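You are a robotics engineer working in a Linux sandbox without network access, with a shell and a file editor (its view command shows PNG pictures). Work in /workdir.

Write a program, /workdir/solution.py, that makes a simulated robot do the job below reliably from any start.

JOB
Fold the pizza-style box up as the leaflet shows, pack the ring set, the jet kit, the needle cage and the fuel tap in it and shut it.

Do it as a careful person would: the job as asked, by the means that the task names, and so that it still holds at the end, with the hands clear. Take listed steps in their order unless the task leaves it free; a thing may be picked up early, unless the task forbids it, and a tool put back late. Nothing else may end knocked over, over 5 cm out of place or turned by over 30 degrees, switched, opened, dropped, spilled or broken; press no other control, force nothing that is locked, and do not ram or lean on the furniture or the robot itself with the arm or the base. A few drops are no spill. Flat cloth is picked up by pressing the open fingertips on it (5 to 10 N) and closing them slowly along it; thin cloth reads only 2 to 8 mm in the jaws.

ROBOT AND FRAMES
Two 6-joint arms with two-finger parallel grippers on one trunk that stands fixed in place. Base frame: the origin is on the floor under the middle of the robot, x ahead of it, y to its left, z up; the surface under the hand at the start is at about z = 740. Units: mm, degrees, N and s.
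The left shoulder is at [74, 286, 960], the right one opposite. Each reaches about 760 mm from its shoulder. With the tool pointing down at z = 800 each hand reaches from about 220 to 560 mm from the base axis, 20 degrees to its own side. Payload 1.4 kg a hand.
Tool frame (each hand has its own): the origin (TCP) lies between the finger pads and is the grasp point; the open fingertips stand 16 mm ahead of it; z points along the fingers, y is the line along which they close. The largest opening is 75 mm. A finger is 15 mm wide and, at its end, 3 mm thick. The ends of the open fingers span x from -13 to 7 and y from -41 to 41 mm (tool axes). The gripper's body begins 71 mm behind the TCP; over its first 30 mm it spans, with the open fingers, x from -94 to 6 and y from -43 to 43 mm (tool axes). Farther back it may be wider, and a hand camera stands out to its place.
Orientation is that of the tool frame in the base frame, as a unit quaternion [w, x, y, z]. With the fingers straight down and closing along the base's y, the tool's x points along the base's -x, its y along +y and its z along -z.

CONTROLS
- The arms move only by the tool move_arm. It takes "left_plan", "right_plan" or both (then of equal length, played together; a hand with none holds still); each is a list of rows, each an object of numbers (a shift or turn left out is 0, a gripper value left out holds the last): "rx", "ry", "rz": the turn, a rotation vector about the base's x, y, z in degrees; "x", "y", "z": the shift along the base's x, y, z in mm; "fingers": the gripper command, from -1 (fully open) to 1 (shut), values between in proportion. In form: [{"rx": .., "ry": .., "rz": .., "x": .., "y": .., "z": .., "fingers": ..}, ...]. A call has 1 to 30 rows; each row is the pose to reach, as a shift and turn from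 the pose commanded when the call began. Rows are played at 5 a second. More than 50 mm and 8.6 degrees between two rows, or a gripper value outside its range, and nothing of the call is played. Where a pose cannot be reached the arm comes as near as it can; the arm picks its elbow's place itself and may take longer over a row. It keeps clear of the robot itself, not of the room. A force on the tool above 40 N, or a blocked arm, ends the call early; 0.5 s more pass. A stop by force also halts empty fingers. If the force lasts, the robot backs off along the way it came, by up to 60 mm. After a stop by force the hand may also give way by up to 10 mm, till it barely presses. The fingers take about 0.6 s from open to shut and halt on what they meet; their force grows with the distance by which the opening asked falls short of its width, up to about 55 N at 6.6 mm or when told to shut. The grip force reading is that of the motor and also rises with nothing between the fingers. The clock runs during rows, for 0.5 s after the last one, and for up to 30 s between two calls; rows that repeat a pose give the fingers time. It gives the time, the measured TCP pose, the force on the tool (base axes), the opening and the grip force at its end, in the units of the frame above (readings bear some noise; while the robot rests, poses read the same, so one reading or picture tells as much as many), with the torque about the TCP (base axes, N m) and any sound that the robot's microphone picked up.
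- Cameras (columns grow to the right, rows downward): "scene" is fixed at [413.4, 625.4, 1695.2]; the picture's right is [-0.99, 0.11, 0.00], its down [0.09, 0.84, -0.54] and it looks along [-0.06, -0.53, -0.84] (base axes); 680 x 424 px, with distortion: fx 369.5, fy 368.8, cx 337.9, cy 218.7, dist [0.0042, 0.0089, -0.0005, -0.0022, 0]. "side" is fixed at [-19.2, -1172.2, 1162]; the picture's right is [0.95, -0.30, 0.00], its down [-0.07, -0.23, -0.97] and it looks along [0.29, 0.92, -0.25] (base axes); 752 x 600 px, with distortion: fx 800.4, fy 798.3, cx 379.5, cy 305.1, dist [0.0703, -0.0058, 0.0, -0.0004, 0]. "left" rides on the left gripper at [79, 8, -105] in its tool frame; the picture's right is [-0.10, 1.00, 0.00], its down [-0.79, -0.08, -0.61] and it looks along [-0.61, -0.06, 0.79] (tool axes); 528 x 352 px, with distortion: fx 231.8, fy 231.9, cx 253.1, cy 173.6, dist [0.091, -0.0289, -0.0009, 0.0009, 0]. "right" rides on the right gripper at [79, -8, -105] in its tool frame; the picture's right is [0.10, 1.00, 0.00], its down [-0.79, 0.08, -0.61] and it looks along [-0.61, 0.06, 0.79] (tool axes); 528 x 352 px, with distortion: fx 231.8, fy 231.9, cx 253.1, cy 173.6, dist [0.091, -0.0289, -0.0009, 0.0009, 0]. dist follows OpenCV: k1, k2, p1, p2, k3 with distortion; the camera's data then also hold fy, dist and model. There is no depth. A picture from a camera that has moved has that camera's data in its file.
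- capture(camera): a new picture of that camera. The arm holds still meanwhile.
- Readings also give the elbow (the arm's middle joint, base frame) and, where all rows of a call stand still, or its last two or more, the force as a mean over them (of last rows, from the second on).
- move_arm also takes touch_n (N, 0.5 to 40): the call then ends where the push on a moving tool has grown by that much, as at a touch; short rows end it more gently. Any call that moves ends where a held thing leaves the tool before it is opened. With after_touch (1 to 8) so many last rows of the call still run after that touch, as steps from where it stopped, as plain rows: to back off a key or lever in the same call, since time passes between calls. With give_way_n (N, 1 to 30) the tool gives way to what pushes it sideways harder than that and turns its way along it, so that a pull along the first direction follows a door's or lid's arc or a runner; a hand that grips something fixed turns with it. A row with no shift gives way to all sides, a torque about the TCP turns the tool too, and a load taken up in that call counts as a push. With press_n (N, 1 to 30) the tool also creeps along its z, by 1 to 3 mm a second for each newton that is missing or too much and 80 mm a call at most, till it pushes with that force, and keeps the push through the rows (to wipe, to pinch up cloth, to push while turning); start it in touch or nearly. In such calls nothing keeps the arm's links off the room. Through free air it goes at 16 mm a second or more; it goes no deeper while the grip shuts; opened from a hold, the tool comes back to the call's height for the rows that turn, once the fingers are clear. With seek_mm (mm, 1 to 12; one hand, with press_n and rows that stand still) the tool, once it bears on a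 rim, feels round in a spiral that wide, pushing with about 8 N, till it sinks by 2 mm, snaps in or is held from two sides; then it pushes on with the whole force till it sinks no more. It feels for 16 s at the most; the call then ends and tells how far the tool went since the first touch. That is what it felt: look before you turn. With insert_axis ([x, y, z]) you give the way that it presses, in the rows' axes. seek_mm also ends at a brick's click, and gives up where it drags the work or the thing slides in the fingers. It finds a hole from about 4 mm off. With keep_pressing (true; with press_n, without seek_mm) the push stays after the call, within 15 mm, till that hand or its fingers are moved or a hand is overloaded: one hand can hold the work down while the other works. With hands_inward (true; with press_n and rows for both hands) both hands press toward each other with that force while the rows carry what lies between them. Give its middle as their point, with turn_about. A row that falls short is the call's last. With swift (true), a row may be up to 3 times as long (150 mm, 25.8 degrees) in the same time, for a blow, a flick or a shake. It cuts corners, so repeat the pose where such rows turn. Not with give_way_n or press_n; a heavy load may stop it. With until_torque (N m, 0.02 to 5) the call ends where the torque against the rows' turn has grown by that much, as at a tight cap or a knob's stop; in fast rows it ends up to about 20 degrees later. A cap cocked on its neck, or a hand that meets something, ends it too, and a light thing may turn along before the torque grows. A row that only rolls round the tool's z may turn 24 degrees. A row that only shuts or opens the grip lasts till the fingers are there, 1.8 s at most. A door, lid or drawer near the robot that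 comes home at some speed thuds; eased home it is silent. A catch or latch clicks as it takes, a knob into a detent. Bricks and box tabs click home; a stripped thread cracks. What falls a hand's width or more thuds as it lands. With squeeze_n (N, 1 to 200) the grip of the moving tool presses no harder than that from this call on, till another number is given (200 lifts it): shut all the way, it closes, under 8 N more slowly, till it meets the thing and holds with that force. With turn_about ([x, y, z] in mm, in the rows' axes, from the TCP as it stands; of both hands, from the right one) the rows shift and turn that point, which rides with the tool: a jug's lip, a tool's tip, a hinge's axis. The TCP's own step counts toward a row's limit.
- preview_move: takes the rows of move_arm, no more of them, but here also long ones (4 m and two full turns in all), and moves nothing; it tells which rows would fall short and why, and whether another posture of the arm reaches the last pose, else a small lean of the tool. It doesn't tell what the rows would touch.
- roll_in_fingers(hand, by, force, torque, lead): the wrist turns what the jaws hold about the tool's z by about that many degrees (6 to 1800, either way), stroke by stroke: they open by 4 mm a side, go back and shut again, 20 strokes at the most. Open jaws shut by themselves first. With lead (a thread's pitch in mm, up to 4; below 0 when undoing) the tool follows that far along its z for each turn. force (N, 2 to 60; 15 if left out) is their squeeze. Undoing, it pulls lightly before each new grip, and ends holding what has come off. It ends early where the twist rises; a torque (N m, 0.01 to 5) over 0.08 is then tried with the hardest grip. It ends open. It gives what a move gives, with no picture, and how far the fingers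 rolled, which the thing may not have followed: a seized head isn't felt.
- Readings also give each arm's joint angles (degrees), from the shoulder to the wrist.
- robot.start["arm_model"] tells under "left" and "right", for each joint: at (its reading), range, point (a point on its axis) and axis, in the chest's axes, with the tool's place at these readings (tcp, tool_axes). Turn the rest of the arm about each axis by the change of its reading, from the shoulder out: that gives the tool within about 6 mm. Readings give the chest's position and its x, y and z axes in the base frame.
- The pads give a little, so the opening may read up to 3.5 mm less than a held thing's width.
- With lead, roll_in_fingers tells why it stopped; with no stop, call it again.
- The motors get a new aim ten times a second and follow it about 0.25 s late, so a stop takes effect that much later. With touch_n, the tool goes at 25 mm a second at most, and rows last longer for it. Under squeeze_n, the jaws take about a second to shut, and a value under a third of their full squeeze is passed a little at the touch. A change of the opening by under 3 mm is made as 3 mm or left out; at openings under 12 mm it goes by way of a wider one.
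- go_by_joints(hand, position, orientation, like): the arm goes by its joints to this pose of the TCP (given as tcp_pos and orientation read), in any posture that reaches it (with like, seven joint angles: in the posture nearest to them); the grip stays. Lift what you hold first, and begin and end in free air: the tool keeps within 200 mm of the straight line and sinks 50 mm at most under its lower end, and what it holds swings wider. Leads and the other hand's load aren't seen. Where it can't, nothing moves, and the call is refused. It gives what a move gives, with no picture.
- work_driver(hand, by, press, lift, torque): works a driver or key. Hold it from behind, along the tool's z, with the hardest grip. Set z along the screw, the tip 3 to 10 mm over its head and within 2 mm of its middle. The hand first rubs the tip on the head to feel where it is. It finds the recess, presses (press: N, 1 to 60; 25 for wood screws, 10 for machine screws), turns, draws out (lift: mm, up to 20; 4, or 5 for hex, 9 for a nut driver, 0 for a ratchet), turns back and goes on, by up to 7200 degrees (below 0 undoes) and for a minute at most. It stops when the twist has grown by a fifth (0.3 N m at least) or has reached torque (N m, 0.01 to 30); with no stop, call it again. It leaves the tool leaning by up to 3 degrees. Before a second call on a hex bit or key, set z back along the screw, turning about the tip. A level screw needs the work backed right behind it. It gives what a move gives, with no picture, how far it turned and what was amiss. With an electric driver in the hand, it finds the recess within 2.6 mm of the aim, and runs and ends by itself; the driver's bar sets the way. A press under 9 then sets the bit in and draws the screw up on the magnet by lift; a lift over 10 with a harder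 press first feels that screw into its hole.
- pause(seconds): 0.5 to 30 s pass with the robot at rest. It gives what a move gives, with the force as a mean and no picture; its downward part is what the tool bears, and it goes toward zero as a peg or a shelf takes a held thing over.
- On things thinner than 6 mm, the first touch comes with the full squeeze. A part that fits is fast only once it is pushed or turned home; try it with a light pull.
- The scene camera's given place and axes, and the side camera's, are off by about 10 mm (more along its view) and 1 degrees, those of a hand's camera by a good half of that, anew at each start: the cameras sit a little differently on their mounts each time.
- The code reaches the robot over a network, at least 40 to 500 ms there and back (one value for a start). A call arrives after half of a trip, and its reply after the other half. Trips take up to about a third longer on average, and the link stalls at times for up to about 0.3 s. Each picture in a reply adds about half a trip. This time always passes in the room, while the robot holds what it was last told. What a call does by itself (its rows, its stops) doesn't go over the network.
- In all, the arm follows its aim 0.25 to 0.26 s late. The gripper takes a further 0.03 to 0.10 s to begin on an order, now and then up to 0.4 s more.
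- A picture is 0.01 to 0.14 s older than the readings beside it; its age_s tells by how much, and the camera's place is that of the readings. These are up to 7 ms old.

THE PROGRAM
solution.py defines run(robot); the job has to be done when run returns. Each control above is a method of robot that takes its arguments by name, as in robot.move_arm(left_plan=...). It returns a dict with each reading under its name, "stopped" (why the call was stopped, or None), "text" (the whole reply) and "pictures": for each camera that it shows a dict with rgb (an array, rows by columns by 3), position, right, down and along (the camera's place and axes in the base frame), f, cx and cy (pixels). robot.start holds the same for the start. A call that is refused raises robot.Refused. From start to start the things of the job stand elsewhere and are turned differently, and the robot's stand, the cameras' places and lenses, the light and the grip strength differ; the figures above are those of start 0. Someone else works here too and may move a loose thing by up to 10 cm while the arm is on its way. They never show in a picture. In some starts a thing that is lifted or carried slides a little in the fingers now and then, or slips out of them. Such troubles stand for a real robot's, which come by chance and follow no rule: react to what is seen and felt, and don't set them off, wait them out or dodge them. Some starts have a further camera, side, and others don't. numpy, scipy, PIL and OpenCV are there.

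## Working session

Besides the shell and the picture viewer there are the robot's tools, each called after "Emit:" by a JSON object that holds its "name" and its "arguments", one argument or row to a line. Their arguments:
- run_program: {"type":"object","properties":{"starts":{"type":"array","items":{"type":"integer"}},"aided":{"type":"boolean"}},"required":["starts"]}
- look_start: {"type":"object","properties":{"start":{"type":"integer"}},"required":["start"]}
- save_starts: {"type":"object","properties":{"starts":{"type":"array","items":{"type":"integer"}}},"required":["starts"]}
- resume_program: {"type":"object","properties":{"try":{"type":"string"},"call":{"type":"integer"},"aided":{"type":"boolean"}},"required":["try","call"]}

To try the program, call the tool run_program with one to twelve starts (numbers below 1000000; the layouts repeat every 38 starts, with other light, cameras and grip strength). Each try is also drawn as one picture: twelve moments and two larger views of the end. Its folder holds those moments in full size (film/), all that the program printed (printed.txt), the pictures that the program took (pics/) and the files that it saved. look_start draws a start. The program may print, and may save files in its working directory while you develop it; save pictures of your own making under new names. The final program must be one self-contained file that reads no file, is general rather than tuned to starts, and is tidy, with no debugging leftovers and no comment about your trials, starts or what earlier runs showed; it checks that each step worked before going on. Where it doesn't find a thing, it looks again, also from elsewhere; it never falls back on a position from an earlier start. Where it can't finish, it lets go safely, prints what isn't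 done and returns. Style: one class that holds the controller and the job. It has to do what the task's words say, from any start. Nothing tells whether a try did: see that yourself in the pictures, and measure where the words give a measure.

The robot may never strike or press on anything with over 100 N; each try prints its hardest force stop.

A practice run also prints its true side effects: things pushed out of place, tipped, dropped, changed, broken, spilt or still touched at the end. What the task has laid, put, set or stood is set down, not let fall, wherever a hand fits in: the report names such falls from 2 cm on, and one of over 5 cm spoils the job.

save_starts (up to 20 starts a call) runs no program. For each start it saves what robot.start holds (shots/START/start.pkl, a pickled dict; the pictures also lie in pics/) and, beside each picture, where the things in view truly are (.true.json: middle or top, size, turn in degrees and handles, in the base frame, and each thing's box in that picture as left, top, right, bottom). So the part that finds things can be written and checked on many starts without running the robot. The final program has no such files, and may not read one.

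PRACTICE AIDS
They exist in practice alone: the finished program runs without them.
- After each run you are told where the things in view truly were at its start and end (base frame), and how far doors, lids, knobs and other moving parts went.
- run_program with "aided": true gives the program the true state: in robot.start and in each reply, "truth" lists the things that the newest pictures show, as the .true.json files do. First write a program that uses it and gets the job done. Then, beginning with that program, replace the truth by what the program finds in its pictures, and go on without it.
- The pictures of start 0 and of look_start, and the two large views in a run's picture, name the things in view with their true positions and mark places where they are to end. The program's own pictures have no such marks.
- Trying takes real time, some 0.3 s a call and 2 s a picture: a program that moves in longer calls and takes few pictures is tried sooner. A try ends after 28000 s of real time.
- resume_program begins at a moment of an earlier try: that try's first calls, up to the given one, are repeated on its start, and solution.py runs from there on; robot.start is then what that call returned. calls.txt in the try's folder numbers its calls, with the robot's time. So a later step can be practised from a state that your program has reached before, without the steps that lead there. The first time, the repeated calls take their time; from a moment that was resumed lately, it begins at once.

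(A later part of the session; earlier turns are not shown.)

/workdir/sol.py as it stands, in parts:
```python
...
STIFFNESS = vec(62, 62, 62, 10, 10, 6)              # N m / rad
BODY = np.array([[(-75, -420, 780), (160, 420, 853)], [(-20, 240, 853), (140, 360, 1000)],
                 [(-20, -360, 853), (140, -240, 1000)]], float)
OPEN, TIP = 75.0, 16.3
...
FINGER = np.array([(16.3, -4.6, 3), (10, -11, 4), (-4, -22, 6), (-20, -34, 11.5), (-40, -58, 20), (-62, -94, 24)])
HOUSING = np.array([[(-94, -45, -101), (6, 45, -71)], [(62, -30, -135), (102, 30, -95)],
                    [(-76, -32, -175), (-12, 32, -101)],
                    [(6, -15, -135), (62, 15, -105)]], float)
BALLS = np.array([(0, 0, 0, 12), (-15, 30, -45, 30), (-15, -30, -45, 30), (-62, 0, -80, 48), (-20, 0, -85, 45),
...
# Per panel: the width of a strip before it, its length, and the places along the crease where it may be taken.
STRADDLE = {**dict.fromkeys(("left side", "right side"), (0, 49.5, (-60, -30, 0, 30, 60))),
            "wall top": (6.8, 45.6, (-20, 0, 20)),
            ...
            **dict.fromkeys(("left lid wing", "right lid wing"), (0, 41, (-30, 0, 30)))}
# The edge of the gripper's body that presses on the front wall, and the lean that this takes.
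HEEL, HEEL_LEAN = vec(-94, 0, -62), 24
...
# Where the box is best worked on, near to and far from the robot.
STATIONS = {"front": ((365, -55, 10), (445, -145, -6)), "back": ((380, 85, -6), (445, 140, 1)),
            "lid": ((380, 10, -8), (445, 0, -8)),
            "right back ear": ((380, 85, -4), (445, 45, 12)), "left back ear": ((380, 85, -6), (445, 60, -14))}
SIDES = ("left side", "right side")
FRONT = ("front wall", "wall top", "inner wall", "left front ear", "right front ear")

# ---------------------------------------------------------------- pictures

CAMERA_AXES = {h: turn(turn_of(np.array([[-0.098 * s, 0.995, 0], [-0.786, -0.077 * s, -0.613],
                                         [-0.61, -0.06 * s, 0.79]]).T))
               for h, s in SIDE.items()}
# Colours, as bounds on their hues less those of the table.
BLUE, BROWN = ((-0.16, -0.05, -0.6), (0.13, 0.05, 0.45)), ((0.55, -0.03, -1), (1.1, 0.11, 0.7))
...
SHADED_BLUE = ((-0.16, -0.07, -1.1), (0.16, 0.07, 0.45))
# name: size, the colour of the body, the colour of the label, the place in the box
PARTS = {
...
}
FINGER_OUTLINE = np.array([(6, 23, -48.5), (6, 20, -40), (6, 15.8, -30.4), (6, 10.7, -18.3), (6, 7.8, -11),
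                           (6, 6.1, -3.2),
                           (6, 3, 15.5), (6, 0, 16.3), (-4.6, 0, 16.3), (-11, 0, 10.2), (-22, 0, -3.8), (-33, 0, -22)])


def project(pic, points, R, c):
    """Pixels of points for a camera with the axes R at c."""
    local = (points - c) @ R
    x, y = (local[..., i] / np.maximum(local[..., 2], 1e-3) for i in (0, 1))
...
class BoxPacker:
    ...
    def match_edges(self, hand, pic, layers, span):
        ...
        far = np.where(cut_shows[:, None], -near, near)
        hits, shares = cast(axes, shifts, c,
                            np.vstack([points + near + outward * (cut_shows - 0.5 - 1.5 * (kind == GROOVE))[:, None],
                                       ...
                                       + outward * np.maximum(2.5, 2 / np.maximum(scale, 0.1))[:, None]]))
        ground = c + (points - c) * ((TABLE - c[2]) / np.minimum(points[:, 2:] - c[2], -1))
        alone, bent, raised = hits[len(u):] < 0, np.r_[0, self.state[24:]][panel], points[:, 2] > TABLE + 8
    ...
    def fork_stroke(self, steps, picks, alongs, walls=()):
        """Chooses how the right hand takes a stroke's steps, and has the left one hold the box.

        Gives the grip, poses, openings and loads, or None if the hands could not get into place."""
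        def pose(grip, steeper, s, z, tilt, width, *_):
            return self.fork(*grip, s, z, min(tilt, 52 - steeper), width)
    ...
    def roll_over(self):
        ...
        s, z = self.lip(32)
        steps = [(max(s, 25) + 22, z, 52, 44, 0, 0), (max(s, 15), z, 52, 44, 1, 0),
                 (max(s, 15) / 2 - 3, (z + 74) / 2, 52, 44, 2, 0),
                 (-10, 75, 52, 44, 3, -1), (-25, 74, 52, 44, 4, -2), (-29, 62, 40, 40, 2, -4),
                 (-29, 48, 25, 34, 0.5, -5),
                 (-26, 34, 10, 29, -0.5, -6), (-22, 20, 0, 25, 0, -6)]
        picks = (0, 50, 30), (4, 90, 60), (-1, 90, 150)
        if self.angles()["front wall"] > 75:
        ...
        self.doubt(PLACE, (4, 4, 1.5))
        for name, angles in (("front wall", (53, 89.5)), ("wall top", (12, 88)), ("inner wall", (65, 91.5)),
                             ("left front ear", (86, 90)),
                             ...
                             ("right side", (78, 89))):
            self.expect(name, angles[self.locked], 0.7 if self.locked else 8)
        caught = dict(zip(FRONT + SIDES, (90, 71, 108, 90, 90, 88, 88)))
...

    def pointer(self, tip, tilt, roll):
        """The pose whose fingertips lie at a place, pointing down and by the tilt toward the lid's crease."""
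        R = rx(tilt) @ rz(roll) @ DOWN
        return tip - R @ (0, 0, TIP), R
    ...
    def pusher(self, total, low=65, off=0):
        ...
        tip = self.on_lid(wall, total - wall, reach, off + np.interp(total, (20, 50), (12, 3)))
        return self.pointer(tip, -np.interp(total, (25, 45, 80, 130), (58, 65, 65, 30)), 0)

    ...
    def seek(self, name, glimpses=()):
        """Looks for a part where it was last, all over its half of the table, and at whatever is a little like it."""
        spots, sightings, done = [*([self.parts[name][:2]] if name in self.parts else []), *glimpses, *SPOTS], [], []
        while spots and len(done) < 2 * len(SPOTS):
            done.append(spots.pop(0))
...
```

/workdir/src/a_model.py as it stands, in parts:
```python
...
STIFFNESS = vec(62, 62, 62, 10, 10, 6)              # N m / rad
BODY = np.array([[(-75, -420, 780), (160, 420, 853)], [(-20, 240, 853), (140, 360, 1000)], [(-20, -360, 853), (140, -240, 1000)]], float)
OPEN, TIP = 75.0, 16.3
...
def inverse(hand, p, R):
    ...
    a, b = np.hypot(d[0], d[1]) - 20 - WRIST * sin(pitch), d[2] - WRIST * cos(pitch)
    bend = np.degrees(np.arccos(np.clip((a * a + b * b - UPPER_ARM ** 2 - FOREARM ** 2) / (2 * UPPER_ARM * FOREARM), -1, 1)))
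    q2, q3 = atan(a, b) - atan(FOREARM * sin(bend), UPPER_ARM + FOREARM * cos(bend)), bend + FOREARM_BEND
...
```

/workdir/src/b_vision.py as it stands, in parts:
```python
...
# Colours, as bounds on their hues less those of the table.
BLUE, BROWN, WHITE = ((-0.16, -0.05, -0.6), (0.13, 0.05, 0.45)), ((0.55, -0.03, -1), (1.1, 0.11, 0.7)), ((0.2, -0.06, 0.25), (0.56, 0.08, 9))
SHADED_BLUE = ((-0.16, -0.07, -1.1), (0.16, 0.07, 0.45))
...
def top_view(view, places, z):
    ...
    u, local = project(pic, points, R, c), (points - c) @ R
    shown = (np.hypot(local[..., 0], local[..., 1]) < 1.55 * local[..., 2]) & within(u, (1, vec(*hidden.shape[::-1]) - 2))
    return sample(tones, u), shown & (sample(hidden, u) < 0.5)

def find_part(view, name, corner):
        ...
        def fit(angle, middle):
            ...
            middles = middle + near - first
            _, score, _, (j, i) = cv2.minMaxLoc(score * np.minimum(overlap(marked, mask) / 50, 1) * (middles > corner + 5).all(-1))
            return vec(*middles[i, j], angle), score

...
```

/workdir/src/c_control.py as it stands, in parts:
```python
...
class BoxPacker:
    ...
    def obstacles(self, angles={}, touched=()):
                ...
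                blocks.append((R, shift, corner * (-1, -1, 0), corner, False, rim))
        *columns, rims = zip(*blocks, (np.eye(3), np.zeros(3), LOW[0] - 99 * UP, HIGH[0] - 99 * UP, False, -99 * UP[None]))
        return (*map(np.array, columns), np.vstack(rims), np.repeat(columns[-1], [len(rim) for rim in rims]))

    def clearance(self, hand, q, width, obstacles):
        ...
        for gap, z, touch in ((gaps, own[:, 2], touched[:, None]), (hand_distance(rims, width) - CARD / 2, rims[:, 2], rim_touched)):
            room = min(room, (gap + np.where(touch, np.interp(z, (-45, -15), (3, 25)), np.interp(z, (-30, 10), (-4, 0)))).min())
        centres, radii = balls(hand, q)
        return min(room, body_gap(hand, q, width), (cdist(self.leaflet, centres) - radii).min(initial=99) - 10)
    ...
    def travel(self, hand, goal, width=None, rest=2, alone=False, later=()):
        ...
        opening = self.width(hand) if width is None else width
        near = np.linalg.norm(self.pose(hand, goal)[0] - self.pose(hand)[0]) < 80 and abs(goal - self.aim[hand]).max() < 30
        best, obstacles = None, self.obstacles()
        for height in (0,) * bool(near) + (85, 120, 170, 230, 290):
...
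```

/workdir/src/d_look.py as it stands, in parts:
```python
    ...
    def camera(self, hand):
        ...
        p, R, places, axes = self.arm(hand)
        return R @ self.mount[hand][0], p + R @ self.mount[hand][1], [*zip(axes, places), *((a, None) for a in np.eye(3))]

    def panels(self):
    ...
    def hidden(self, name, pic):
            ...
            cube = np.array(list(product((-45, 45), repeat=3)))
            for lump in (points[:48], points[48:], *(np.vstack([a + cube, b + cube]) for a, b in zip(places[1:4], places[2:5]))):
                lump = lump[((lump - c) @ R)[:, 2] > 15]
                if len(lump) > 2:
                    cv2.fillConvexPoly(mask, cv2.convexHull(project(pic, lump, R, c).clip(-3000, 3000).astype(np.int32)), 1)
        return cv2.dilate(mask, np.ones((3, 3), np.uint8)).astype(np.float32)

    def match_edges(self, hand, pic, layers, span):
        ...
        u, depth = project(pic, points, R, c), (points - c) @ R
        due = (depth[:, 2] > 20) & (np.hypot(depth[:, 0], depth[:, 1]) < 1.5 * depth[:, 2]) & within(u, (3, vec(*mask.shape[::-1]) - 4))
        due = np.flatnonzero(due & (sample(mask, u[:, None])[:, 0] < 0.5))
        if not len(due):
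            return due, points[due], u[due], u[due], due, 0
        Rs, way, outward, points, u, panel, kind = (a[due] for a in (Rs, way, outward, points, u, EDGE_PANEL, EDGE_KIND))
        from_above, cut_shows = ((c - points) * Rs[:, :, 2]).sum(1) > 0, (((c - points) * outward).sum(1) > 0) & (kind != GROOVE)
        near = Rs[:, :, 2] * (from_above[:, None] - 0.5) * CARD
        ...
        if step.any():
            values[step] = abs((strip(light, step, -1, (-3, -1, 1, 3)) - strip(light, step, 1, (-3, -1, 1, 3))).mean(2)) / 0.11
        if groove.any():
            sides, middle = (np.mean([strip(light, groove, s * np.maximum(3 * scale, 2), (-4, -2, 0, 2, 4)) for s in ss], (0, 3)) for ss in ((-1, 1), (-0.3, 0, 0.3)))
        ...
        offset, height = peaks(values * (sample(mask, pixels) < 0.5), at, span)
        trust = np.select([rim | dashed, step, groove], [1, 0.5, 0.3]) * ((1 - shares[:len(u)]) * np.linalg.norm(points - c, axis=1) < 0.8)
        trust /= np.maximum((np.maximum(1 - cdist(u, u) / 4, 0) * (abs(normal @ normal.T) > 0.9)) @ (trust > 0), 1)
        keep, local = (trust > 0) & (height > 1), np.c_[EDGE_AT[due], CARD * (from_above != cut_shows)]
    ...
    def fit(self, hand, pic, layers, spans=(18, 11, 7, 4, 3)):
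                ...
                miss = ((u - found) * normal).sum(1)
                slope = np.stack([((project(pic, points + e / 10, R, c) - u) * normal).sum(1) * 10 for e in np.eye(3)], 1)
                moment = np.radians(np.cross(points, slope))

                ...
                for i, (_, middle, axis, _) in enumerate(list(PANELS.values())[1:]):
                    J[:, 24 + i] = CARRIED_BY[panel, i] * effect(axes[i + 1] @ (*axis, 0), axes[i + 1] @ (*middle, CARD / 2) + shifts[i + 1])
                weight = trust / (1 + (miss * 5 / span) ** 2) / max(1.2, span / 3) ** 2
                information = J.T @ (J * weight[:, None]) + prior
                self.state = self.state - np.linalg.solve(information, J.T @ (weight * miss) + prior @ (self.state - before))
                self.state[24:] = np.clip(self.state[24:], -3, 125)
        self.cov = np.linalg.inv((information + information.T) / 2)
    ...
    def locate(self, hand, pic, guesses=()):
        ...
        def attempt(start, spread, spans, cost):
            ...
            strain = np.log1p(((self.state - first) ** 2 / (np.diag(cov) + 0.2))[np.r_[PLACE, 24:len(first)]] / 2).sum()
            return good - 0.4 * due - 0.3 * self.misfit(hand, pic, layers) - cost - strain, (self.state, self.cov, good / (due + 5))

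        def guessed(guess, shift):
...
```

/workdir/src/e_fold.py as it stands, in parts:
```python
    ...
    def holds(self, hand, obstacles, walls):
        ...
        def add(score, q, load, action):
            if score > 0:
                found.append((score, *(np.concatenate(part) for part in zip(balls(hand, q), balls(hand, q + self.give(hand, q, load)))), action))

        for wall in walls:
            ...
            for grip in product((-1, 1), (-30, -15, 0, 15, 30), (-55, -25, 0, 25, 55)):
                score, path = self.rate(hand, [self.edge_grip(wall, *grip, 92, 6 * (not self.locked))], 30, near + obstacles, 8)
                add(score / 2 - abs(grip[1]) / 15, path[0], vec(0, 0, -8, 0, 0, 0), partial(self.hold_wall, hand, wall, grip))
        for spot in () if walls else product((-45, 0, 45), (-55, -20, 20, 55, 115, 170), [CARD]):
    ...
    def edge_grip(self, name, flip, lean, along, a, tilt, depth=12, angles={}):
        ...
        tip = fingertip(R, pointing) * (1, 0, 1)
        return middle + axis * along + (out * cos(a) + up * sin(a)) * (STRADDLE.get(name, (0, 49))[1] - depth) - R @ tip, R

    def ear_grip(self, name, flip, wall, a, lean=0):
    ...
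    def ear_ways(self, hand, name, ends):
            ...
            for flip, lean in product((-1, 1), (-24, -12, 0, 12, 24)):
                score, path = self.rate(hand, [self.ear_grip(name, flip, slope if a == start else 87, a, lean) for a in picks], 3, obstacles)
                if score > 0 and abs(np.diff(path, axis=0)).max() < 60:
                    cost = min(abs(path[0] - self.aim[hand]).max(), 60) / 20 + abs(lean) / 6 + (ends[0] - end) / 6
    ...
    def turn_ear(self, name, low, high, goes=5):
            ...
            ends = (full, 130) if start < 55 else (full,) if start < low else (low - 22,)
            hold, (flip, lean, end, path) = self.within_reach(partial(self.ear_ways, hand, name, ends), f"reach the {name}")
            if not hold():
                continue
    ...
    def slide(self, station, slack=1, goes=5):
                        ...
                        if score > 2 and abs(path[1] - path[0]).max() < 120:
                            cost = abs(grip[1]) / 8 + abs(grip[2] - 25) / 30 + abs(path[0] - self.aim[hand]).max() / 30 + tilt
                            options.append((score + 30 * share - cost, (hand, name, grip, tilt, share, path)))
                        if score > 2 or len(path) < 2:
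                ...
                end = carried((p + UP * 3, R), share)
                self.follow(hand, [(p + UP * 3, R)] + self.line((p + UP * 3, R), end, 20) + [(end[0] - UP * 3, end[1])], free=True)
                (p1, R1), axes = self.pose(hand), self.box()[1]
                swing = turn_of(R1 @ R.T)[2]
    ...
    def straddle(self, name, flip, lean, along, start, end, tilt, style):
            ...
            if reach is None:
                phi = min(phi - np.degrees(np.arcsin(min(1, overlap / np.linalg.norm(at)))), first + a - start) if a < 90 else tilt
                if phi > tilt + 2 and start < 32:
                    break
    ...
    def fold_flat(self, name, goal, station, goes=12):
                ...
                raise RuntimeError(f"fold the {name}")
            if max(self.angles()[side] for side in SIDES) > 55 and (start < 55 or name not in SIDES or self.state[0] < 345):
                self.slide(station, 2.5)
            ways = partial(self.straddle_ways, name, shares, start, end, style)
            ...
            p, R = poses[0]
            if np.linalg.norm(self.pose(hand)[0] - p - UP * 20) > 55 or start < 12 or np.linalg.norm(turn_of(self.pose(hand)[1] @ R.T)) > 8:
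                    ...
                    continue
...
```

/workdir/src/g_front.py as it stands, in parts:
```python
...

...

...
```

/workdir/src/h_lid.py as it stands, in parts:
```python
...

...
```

```bash
cd /workdir; cp raw.txt ref_sol.py; python3 - <<'E'
from ed import *
sub('a','''BODY = np.array([[(-75, -420, 780), (160, 420, 853)], [(-20, 240, 853), (140, 360, 1000)], [(-20, -360, 853), (140, -240, 1000)]], float)''',
'''BODY = np.array([[(-75, -420, 780), (160, 420, 853)],
                 [(-20, 240, 853), (140, 360, 1000)], [(-20, -360, 853), (140, -240, 1000)]], float)''')
cut('a','HOUSING = ','BALLS = ','''HOUSING = np.array([[(-94, -45, -101), (6, 45, -71)], [(62, -30, -135), (102, 30, -95)],
                    [(-76, -32, -175), (-12, 32, -101)], [(6, -15, -135), (62, 15, -105)]], float)
''')
sub('a','''    bend = np.degrees(np.arccos(np.clip((a * a + b * b - UPPER_ARM ** 2 - FOREARM ** 2) / (2 * UPPER_ARM * FOREARM), -1, 1)))''',
'''    cosine = (a * a + b * b - UPPER_ARM ** 2 - FOREARM ** 2) / (2 * UPPER_ARM * FOREARM)
    bend = np.degrees(np.arccos(np.clip(cosine, -1, 1)))''')
cut('f','STRADDLE = ','# The edge of','''STRADDLE = {"left side": (0, 49.5, (-60, -30, 0, 30, 60)), "right side": (0, 49.5, (-60, -30, 0, 30, 60)),
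            "wall top": (6.8, 45.6, (-20, 0, 20)), "lid flap": (0, 41, (-35, 0, 35)),
            "left lid wing": (0, 41, (-30, 0, 30)), "right lid wing": (0, 41, (-30, 0, 30))}
''')
cut('f','STATIONS = ','SIDES = ','''STATIONS = {
    "front": ((365, -55, 10), (445, -145, -6)),
    "right back ear": ((380, 85, -4), (445, 45, 12)),
    "left back ear": ((380, 85, -6), (445, 60, -14)),
    "back": ((380, 85, -6), (445, 140, 1)),
    "lid": ((380, 10, -8), (445, 0, -8)),
}
''')
cut('b','CAMERA_AXES = ','# Colours','''CAMERA_AXES = {h: turn(turn_of(np.c_[(-0.098 * s, 0.995, 0), (-0.786, -0.077 * s, -0.613), (-0.61, -0.06 * s, 0.79)]))
               for h, s in SIDE.items()}
''')
cut('b','BLUE, BROWN, WHITE = ','# name: size','''BLUE, SHADED_BLUE = ((-0.16, -0.05, -0.6), (0.13, 0.05, 0.45)), ((-0.16, -0.07, -1.1), (0.16, 0.07, 0.45))
BROWN, WHITE = ((0.55, -0.03, -1), (1.1, 0.11, 0.7)), ((0.2, -0.06, 0.25), (0.56, 0.08, 9))
''')
cut('b','FINGER_OUTLINE = ','\n\ndef project','''FINGER_OUTLINE = np.array([(6, 23, -48.5), (6, 20, -40), (6, 15.8, -30.4), (6, 10.7, -18.3), (6, 7.8, -11),
                           (6, 6.1, -3.2), (6, 3, 15.5), (6, 0, 16.3), (-4.6, 0, 16.3), (-11, 0, 10.2),
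                           (-22, 0, -3.8), (-33, 0, -22)])
''')
sub('b','''    shown = (np.hypot(local[..., 0], local[..., 1]) < 1.55 * local[..., 2]) & within(u, (1, vec(*hidden.shape[::-1]) - 2))
''','''    ahead = np.hypot(local[..., 0], local[..., 1]) < 1.55 * local[..., 2]
    shown = ahead & within(u, (1, vec(*hidden.shape[::-1]) - 2))
''')
sub('b','''            _, score, _, (j, i) = cv2.minMaxLoc(score * np.minimum(overlap(marked, mask) / 50, 1) * (middles > corner + 5).all(-1))
''','''            score = score * np.minimum(overlap(marked, mask) / 50, 1) * (middles > corner + 5).all(-1)
            _, score, _, (j, i) = cv2.minMaxLoc(score)
''')
sub('c','''        *columns, rims = zip(*blocks, (np.eye(3), np.zeros(3), LOW[0] - 99 * UP, HIGH[0] - 99 * UP, False, -99 * UP[None]))
''','''        far_below = np.eye(3), np.zeros(3), LOW[0] - 99 * UP, HIGH[0] - 99 * UP, False, -99 * UP[None]
        *columns, rims = zip(*blocks, far_below)
''')
sub('c','''            room = min(room, (gap + np.where(touch, np.interp(z, (-45, -15), (3, 25)), np.interp(z, (-30, 10), (-4, 0)))).min())
''','''            grace = np.where(touch, np.interp(z, (-45, -15), (3, 25)), np.interp(z, (-30, 10), (-4, 0)))
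            room = min(room, (gap + grace).min())
''')
sub('c','''        near = np.linalg.norm(self.pose(hand, goal)[0] - self.pose(hand)[0]) < 80 and abs(goal - self.aim[hand]).max() < 30
''','''        distance = np.linalg.norm(self.pose(hand, goal)[0] - self.pose(hand)[0])
        near = distance < 80 and abs(goal - self.aim[hand]).max() < 30
''')
sub('d','''        return R @ self.mount[hand][0], p + R @ self.mount[hand][1], [*zip(axes, places), *((a, None) for a in np.eye(3))]
''','''        errors = [*zip(axes, places), *((a, None) for a in np.eye(3))]
        return R @ self.mount[hand][0], p + R @ self.mount[hand][1], errors
''')
sub('d','''            for lump in (points[:48], points[48:], *(np.vstack([a + cube, b + cube]) for a, b in zip(places[1:4], places[2:5]))):
''','''            links = [np.vstack([a + cube, b + cube]) for a, b in zip(places[1:4], places[2:5])]
            for lump in (points[:48], points[48:], *links):
''')
sub('d','''                    cv2.fillConvexPoly(mask, cv2.convexHull(project(pic, lump, R, c).clip(-3000, 3000).astype(np.int32)), 1)
''','''                    pixels = project(pic, lump, R, c).clip(-3000, 3000).astype(np.int32)
                    cv2.fillConvexPoly(mask, cv2.convexHull(pixels), 1)
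''')
sub('d','''        due = (depth[:, 2] > 20) & (np.hypot(depth[:, 0], depth[:, 1]) < 1.5 * depth[:, 2]) & within(u, (3, vec(*mask.shape[::-1]) - 4))
        due = np.flatnonzero(due & (sample(mask, u[:, None])[:, 0] < 0.5))
''','''        ahead = (depth[:, 2] > 20) & (np.hypot(depth[:, 0], depth[:, 1]) < 1.5 * depth[:, 2])
        shown = within(u, (3, vec(*mask.shape[::-1]) - 4)) & (sample(mask, u[:, None])[:, 0] < 0.5)
        due = np.flatnonzero(ahead & shown)
''')
sub('d','''        Rs, way, outward, points, u, panel, kind = (a[due] for a in (Rs, way, outward, points, u, EDGE_PANEL, EDGE_KIND))
''','''        Rs, way, outward, points, u = (a[due] for a in (Rs, way, outward, points, u))
        panel, kind = EDGE_PANEL[due], EDGE_KIND[due]
''')
cut('d','        hits, shares = cast(','        ground = c','''        on_edge = points + near + outward * (cut_shows - 0.5 - 1.5 * (kind == GROOVE))[:, None]
        beyond = points + far + outward * np.maximum(2.5, 2 / np.maximum(scale, 0.1))[:, None]
        hits, shares = cast(axes, shifts, c, np.vstack([on_edge, beyond]))
''')
sub('d','''            values[step] = abs((strip(light, step, -1, (-3, -1, 1, 3)) - strip(light, step, 1, (-3, -1, 1, 3))).mean(2)) / 0.11
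''','''            drop = strip(light, step, -1, (-3, -1, 1, 3)) - strip(light, step, 1, (-3, -1, 1, 3))
            values[step] = abs(drop.mean(2)) / 0.11
''')
sub('d','''        trust = np.select([rim | dashed, step, groove], [1, 0.5, 0.3]) * ((1 - shares[:len(u)]) * np.linalg.norm(points - c, axis=1) < 0.8)
''','''        uncovered = (1 - shares[:len(u)]) * np.linalg.norm(points - c, axis=1) < 0.8
        trust = np.select([rim | dashed, step, groove], [1, 0.5, 0.3]) * uncovered
''')
sub('d','''                slope = np.stack([((project(pic, points + e / 10, R, c) - u) * normal).sum(1) * 10 for e in np.eye(3)], 1)
''','''                nudged = [project(pic, points + e / 10, R, c) for e in np.eye(3)]
                slope = np.stack([((v - u) * normal).sum(1) * 10 for v in nudged], 1)
''')
sub('d','''                    J[:, 24 + i] = CARRIED_BY[panel, i] * effect(axes[i + 1] @ (*axis, 0), axes[i + 1] @ (*middle, CARD / 2) + shifts[i + 1])
''','''                    pivot = axes[i + 1] @ (*middle, CARD / 2) + shifts[i + 1]
                    J[:, 24 + i] = CARRIED_BY[panel, i] * effect(axes[i + 1] @ (*axis, 0), pivot)
''')
sub('d','''                self.state = self.state - np.linalg.solve(information, J.T @ (weight * miss) + prior @ (self.state - before))
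''','''                gradient = J.T @ (weight * miss) + prior @ (self.state - before)
                self.state = self.state - np.linalg.solve(information, gradient)
''')
sub('d','''            return good - 0.4 * due - 0.3 * self.misfit(hand, pic, layers) - cost - strain, (self.state, self.cov, good / (due + 5))
''','''            score = good - 0.4 * due - 0.3 * self.misfit(hand, pic, layers) - cost - strain
            return score, (self.state, self.cov, good / (due + 5))
''')
sub('e','''                found.append((score, *(np.concatenate(part) for part in zip(balls(hand, q), balls(hand, q + self.give(hand, q, load)))), action))
''','''                both = zip(balls(hand, q), balls(hand, q + self.give(hand, q, load)))
                found.append((score, *map(np.concatenate, both), action))
''')
sub('e','''                score, path = self.rate(hand, [self.edge_grip(wall, *grip, 92, 6 * (not self.locked))], 30, near + obstacles, 8)
''','''                pose = self.edge_grip(wall, *grip, 92, 6 * (not self.locked))
                score, path = self.rate(hand, [pose], 30, near + obstacles, 8)
''')
sub('e','''        return middle + axis * along + (out * cos(a) + up * sin(a)) * (STRADDLE.get(name, (0, 49))[1] - depth) - R @ tip, R
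''','''        reach = STRADDLE.get(name, (0, 49))[1] - depth
        return middle + axis * along + (out * cos(a) + up * sin(a)) * reach - R @ tip, R
''')
sub('e','''                score, path = self.rate(hand, [self.ear_grip(name, flip, slope if a == start else 87, a, lean) for a in picks], 3, obstacles)
''','''                poses = [self.ear_grip(name, flip, slope if a == start else 87, a, lean) for a in picks]
                score, path = self.rate(hand, poses, 3, obstacles)
''')
sub('e','''            hold, (flip, lean, end, path) = self.within_reach(partial(self.ear_ways, hand, name, ends), f"reach the {name}")
''','''            ways = partial(self.ear_ways, hand, name, ends)
            hold, (flip, lean, end, path) = self.within_reach(ways, f"reach the {name}")
''')
sub('e','''                            cost = abs(grip[1]) / 8 + abs(grip[2] - 25) / 30 + abs(path[0] - self.aim[hand]).max() / 30 + tilt
''','''                            detour = abs(path[0] - self.aim[hand]).max()
                            cost = abs(grip[1]) / 8 + abs(grip[2] - 25) / 30 + detour / 30 + tilt
''')
sub('e','''                self.follow(hand, [(p + UP * 3, R)] + self.line((p + UP * 3, R), end, 20) + [(end[0] - UP * 3, end[1])], free=True)
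''','''                across = self.line((p + UP * 3, R), end, 20)
                self.follow(hand, [(p + UP * 3, R), *across, (end[0] - UP * 3, end[1])], free=True)
''')
sub('e','''                phi = min(phi - np.degrees(np.arcsin(min(1, overlap / np.linalg.norm(at)))), first + a - start) if a < 90 else tilt
''','''                grazing = phi - np.degrees(np.arcsin(min(1, overlap / np.linalg.norm(at))))
                phi = min(grazing, first + a - start) if a < 90 else tilt
''')
sub('e','''            if max(self.angles()[side] for side in SIDES) > 55 and (start < 55 or name not in SIDES or self.state[0] < 345):
''','''            has_handle = max(self.angles()[side] for side in SIDES) > 55
            if has_handle and (start < 55 or name not in SIDES or self.state[0] < 345):
''')
sub('e','''            if np.linalg.norm(self.pose(hand)[0] - p - UP * 20) > 55 or start < 12 or np.linalg.norm(turn_of(self.pose(hand)[1] @ R.T)) > 8:
                if not self.approach(hand, p + UP * (16 + 40 * sin(start)), R, widths[0], [self.solve(hand, *poses[-1])[0]]):
''','''            here, axes = self.pose(hand)
            if np.linalg.norm(here - p - UP * 20) > 55 or start < 12 or np.linalg.norm(turn_of(axes @ R.T)) > 8:
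                later = [self.solve(hand, *poses[-1])[0]]
                if not self.approach(hand, p + UP * (16 + 40 * sin(start)), R, widths[0], later):
''')
sub('e','''            down, loads = self.lead_in(hand, *self.landing(poses[0], tip + (0, flip * (widths[0] / 7 if flat else 30), 0), 16, 16))
''','''            bearing = tip + (0, flip * (widths[0] / 7 if flat else 30), 0)
            down, loads = self.lead_in(hand, *self.landing(poses[0], bearing, 16, 16))
''')
sub('e','''            if self.follow(hand, back + [lifted] + self.line(lifted, goal, 40), [width + 1, width + 4, *opening[1:] + 3],
                           press + [np.zeros(6)], free=True, squeeze_n=200):
''','''            poses, widths = back + [lifted] + self.line(lifted, goal, 40), [width + 1, width + 4, *opening[1:] + 3]
            if self.follow(hand, poses, widths, press + [np.zeros(6)], free=True, squeeze_n=200):
''')
sub('e','''                self.follow(hand, down + poses[1:2] + poses[1:], [OPEN] * len(down) + [w - 2 for w in widths[1:2] * 2 + widths[1:]],
                            loads + press[:1] + press, rest=2)
''','''                widths = [OPEN] * len(down) + [w - 2 for w in widths[1:2] * 2 + widths[1:]]
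                self.follow(hand, down + poses[1:2] + poses[1:], widths, loads + press[:1] + press, rest=2)
''')
sub('g','''                heel, room = self.solve("right", *self.fork(flip, HEEL_LEAN, flip * along, -9, 16, 0, 10)[0]) if walls else (path[0], 10)
''','''                seating = self.fork(flip, HEEL_LEAN, flip * along, -9, 16, 0, 10)[0]
                heel, room = self.solve("right", *seating) if walls else (path[0], 10)
''')
sub('g','''            return plan[0], poses, [step[3] for step in steps], [np.r_[0, step[4:], tip] for step, tip in zip(steps, tips)]
''','''            loads = [np.r_[0, step[4:], tip] for step, tip in zip(steps, tips)]
            return plan[0], poses, [step[3] for step in steps], loads
        return None
''')
cut('g','        steps = [(max(s, 25) + 22','        picks = (0, 50, 30)','''        steps = [(max(s, 25) + 22, z, 52, 44, 0, 0), (max(s, 15), z, 52, 44, 1, 0),
                 (max(s, 15) / 2 - 3, (z + 74) / 2, 52, 44, 2, 0), (-10, 75, 52, 44, 3, -1), (-25, 74, 52, 44, 4, -2),
                 (-29, 62, 40, 40, 2, -4), (-29, 48, 25, 34, 0.5, -5), (-26, 34, 10, 29, -0.5, -6),
                 (-22, 20, 0, 25, 0, -6)]
''')
cut('g','        for name, angles in (("front wall", (53','            self.expect(name, angles[self','''        open_or_locked = {"front wall": (53, 89.5), "wall top": (12, 88), "inner wall": (65, 91.5),
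                          "left front ear": (86, 90), "right front ear": (80, 90),
                          "left side": (90 if self.holder else 80, 89), "right side": (78, 89)}
        for name, angles in open_or_locked.items():
''')
sub('g','''        self.look(hand, [] if self.locked else [caught] + [dict(zip(FRONT, angles)) for angles in ((60, 40, 75), (48, 5, 40), (88, 20, 120))])
''','''        sprung = [dict(zip(FRONT, angles)) for angles in ((60, 40, 75), (48, 5, 40), (88, 20, 120))]
        self.look(hand, [] if self.locked else [caught, *sprung])
''')
sub('g','''        """Chooses how the right hand takes a stroke's steps, and has the left one hold the box.

''','''        """Chooses how the right hand takes a stroke's steps, and has the left one hold the box.

        A step is the fingertip's place as in fork, the tilt, the opening, and the push along the box's Y and Z.
''')
sub('h','''        self.follow("left", [self.pusher(a, low) for a in np.linspace(110, 18, 11)] + [(p, R), (p + (0, 45, 5), R)], free=True)
''','''        back = [self.pusher(a, low) for a in np.linspace(110, 18, 11)]
        self.follow("left", back + [(p, R), (p + (0, 45, 5), R)], free=True)
''')
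sub('h','''        self.follow("right", [self.pointer(vec(0, y, z), tilt, 0) for y, z, tilt in ((-105, 42, 45), (-115, 55, 37), (-115, 62, 30), (-110, 62, 25))], free=True)
''','''        rising = (-105, 42, 45), (-115, 55, 37), (-115, 62, 30), (-110, 62, 25)
        self.follow("right", [self.pointer(vec(0, y, z), tilt, 0) for y, z, tilt in rising], free=True)
''')
sub('i','''                    score = min(score, 8) - (OPEN - opening) / 2 - sum(8 for grip in failed if abs(grip[0] - way) < 45 and grip[1] == lean)
''','''                    misses = sum(abs(grip[0] - way) < 45 and grip[1] == lean for grip in failed)
                    score = min(score, 8) - (OPEN - opening) / 2 - 8 * misses
''')
sub('i','''                        total = score + min(room, 6) - cost - abs(lean - 10) / 10 - abs(skew) / 5 - (size - width) / 3 - short / 4
''','''                        awkward = abs(lean - 10) / 10 + abs(skew) / 5 + (size - width) / 3 + short / 4
                        total = score + min(room, 6) - cost - awkward
''')
sub('i','''            return np.maximum(self.in_way(places) + 10, 0) / 2 + abs(np.linalg.norm(places - (60, -300), axis=1) - 300) / 60 + places[:, 1] / 100
''','''            reach = np.linalg.norm(places - (60, -300), axis=1)
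            return np.maximum(self.in_way(places) + 10, 0) / 2 + abs(reach - 300) / 60 + places[:, 1] / 100
''')
sub('i','''        (length, width, _), obstacles, options, floor = PARTS[name][0], [self.obstacles({}, [name])], [], CARD * self.packed(name)
''','''        (length, width, _), floor = PARTS[name][0], CARD * self.packed(name)
        obstacles, options = [self.obstacles({}, [name])], []
''')
sub('i','''            plan, before, floor = self.plan_move(name, targets(), level, failed), self.parts[name], CARD * self.packed(name)
''','''            before, floor = self.parts[name], CARD * self.packed(name)
            plan = self.plan_move(name, targets(), level, failed)
''')
sub('i','''        spots, sightings, done = [*([self.parts[name][:2]] if name in self.parts else []), *glimpses, *SPOTS], [], []
''','''        last = [self.parts[name][:2]] if name in self.parts else []
        spots, sightings, done = [*last, *glimpses, *SPOTS], [], []
''')
# the pointer is never rolled
import re
p='/workdir/src/h_lid.py'; t=open(p).read()
t=t.replace('def pointer(self, tip, tilt, roll):','def pointer(self, tip, tilt):').replace('rx(tilt) @ rz(roll) @ DOWN','rx(tilt) @ DOWN')
t=re.sub(r'(self\.pointer\(vec\([^()]*\), (?:\d+|tilt)), 0\)',r'\1)',t).replace('(58, 65, 65, 30)), 0)','(58, 65, 65, 30)))')
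open(p,'w').write(t); print([l.strip() for l in t.split('\n') if 'pointer' in l])
E
./build.sh; wc -l sol.py; diff raw.txt sol.py | grep '^>' | cut -c3- | grep -B1 -E '^ {24,}' | head -120
```

```text
['def pointer(self, tip, tilt):', 'return self.pointer(tip, -np.interp(total, (25, 45, 80, 130), (58, 65, 65, 30)))', 'if not self.approach("right", *self.pointer(vec(0, -115, 45), 50), 0):', 'self.go("right", *self.pointer(vec(0, -97, 36), 50), free=True)', 'self.follow("right", [self.pointer(vec(0, y, z), tilt) for y, z, tilt in rising], free=True)', 'self.steer("right", [self.pointer(vec(0, y, 62), 25) for y in (-100, -90, -82, -76, -74)], [0] * 5,', 'self.go("right", *self.pointer(vec(0, -120, 85), 25), load=np.zeros(6))', 'self.go("right", *self.pointer(vec(0, -70, 80), 20))', 'poses, loads = self.landing(self.pointer(vec(0, -70, 53), 20), vec(0, 0, TIP), 14, 22)', 'self.follow("right", [self.pointer(vec(0, -70 - z, 53 + z), 20) for z in (0, 0, 10, 30, 60)], load=np.zeros(6))', 'self.travel("right", self.nearest("right", *self.pointer(vec(0, -110, 150), 20)), 40)']
2089 sol.py
    return cv2.filter2D(field.astype(np.float32), -1, mask.astype(np.float32), anchor=(0, 0),
                        borderType=cv2.BORDER_CONSTANT)
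--
            n = 1 + int(max(max(np.linalg.norm(shift) / 49, np.linalg.norm(rot) / 8.5)
                            for _, _, shift, rot in moves.values()))
                    row = dict(zip(("x", "y", "z", "rx", "ry", "rz"),
                                   np.r_[step[h][0] - p0, turn_of(step[h][1] @ R0.T)].tolist()))
--
        for gap, z, touch in ((gaps, own[:, 2], touched[:, None]),
                              (hand_distance(rims, width) - CARD / 2, rims[:, 2], rim_touched)):
--
            sides, middle = (np.mean([strip(light, groove, s * np.maximum(3 * scale, 2), (-4, -2, 0, 2, 4))
                                      for s in ss], (0, 3)) for ss in ((-1, 1), (-0.3, 0, 0.3)))
            inner, middle, outer = (strip(light, dashed, s * (0.8 * thick + 1) - thick, range(-6, 7))
                                    for s in (-1, 0, 1))
            values[dashed] += (np.clip(np.minimum(inner, outer) - middle, 0, 1).mean(2)
                               + abs(middle[..., 2:] - middle[..., :-2]).mean(2)) / 0.135
--
        self.doubt(list(ANGLE.values()), [3 * (angle > 10 and not (self.locked and name in FRONT + SIDES))
                                          for name, angle in self.angles().items()])
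                sightings = {name: max((find_part(view, name, self.table) for view in views), key=lambda s: s[1])
                             for name in PARTS}
        other &= cv2.dilate(cv2.morphologyEx(other, cv2.MORPH_OPEN, np.ones((13, 19), np.uint8)),
                            np.ones((7, 9), np.uint8))
        self.leaflet = np.array([(x + 0.45 * h, y, TABLE + h) for x, y in foot if y > self.table[1]
                                 for h in range(0, 271, 30)]).reshape(-1, 3)
--
            self.follow(hand, [self.ear_grip(name, flip, 89, a, lean)
                               for a in np.linspace(end, rest, 2 + int(abs(end - rest) / 8))[1:]])
            self.follow(hand, [(p + UP * z, R) for z in (0, 0, 0, 15, 35, 55)], [0, 26], np.zeros(6), free=True,
                        squeeze_n=200)
                obstacles = [self.obstacles({}, [n for n in NAMES if name in lineage(n)]),
                             self.obstacles(dict.fromkeys(CREASES, 0))]
--
                self.follow(hand, down + [poses[1]] * 2, [widths[0]] * len(down) + [widths[1] - 2],
                            loads + [loads[-1] + inward], rest=0)
                first = [np.r_[-UP * PRESS, tip + (0, flip * widths[1] * y, 0)] + inward
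                         for y in (style[3] if flat else (0.45, 0.45))]
                self.follow(hand, [poses[1]] * len(first) + poses[2:], 0, first + [load + inward for load in press[1:]],
                            rest=0, squeeze_n=16)
--
                score, path = self.rate("right", [pose(grip, steeper, *step)[0] for step in picked],
                                        [step[3] for step in picked], obstacles)
--
            for name, angle, spread in (("front wall", 46, 10), ("wall top", 3, 3),
                                        ("inner wall", max(25, self.angles()["inner wall"]), 8)):
            self.follow(hand, [pose] * 3, width if now > force - 7.1 else None,
                        [np.r_[-UP * f, HEEL] for f in forces], rest=2)
--
            obstacles = [self.obstacles(dict(zip(("back wall", "lid", "lid flap"), step)), ["lid flap", "lid"])
                         for step in steps[::6]]
--
            for opening, skew in product((OPEN, size + 14)[:1 + (size < 58)],
                                         (0, -12, 12, -24, 24)[:1 if size > 62 else 5]):
--
        ahead, aside = (self.leaflet[self.leaflet[:, 2] == TABLE, :2] - place[:2]
                        - (rim @ rz(place[2]).T)[:, None, :2]).T
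            depths.append(np.minimum(200 - abs(local[..., 0]),
                                     local[..., 1] + np.interp(abs(local[..., 0]), (130, 200), (310, 215))))
        places = places[(cdist(places, np.reshape(others, (-1, 2))).min(1, initial=99) > 76)
                        & (cdist(places, self.leaflet[:, :2]).min(1, initial=99) > 70)]
```

```bash
cd /workdir; mkdir -p /tmp/ref; cp ref_sol.py /tmp/ref/sol.py; cp dev.py sim.py t_reach.py /tmp/ref/; cat t_reach.py | head -12
cat > /tmp/eq.py <<'E'
import sys,os; sys.path.insert(0,os.getcwd())
import pickle,glob,numpy as np,sol
print(sol.__file__,file=sys.stderr)
class R: pass
out=[]
for f in sorted(glob.glob('/workdir/runs/084_start89/look*.pkl'))[::4]:
    d=pickle.load(open(f,'rb')); s=sol.BoxPacker.__new__(sol.BoxPacker); s.__dict__.update(d['me']); s.reply=d['reply']
    if d['tag']=='sight': r=[sol.find_part(s.view(d['name'],d['pic']),n,s.table) for n in sol.PARTS]; print(f[-7:],[(None if p is None else p.round(3).tolist(),round(float(c),4)) for p,c in r])
    else: print(f[-7:],round(s.locate(d['name'],d['pic']),5),s.state.round(3).sum())
E
(cd /tmp/ref; export OMP_NUM_THREADS=1; python3 sim.py 3 15; cp /tmp/d3/log.txt /tmp/l3; cp /tmp/d15/log.txt /tmp/l15; python3 /tmp/eq.py > /tmp/e1)
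export OMP_NUM_THREADS=1; python3 sim.py 3 15; python3 /tmp/eq.py > /tmp/e2; cmp /tmp/e1 /tmp/e2 && wc -l /tmp/e1; diff /tmp/l3 /tmp/d3/log.txt | wc -l;  diff /tmp/l15 /tmp/d15/log.txt | head -8; wc -l /tmp/l15
```

```text
from dev import *
import sys
class R0:
    class Refused(Exception): pass
    start=pickle.load(open('/workdir/shots/0/start.pkl','rb'))
def load(f):
    d=pickle.load(open('/workdir/runs/'+f+'.pkl','rb')); s=Dev(R0()); s.load_me(d['me']); s.reply=d['reply']; return s,d
if __name__=='__main__':
    import os; os.chdir('/tmp')
    s,d=load('078_start54/look293'); print(s.state[PLACE],s.table,s.leaflet[s.leaflet[:,2]==740][:,:2].T, s.station('back'))
    name='right lid wing'; moved=[name]; ob=[s.obstacles({name:0},moved)]; here=s.state[PLACE].copy()
    for sh in [(0,0,0),(-15,0,0),(-30,0,0),(0,0,5),(0,0,10),(-15,0,5),(0,-60,0),(0,-100,0)]:
3 21s MARK retire [380. 10. -8.] 639 ['END ok'] !!=[]
15 21s MARK retire [420. 3.8 -8. ] 703 ['END ok'] !!=[]
3 23s MARK retire [380. 10. -8.] 639 ['END ok'] !!=[]
15 23s MARK retire [420. 3.8 -8. ] 703 ['END ok'] !!=[]
24 /tmp/e1
4
1c1
< start 20:13:31
---
> start 20:13:59
303 /tmp/l15/tmp/ref/sol.py
/workdir/sol.py
```

```bash
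cd /workdir; ./mkbatch.sh
```

```text
(no output)
```

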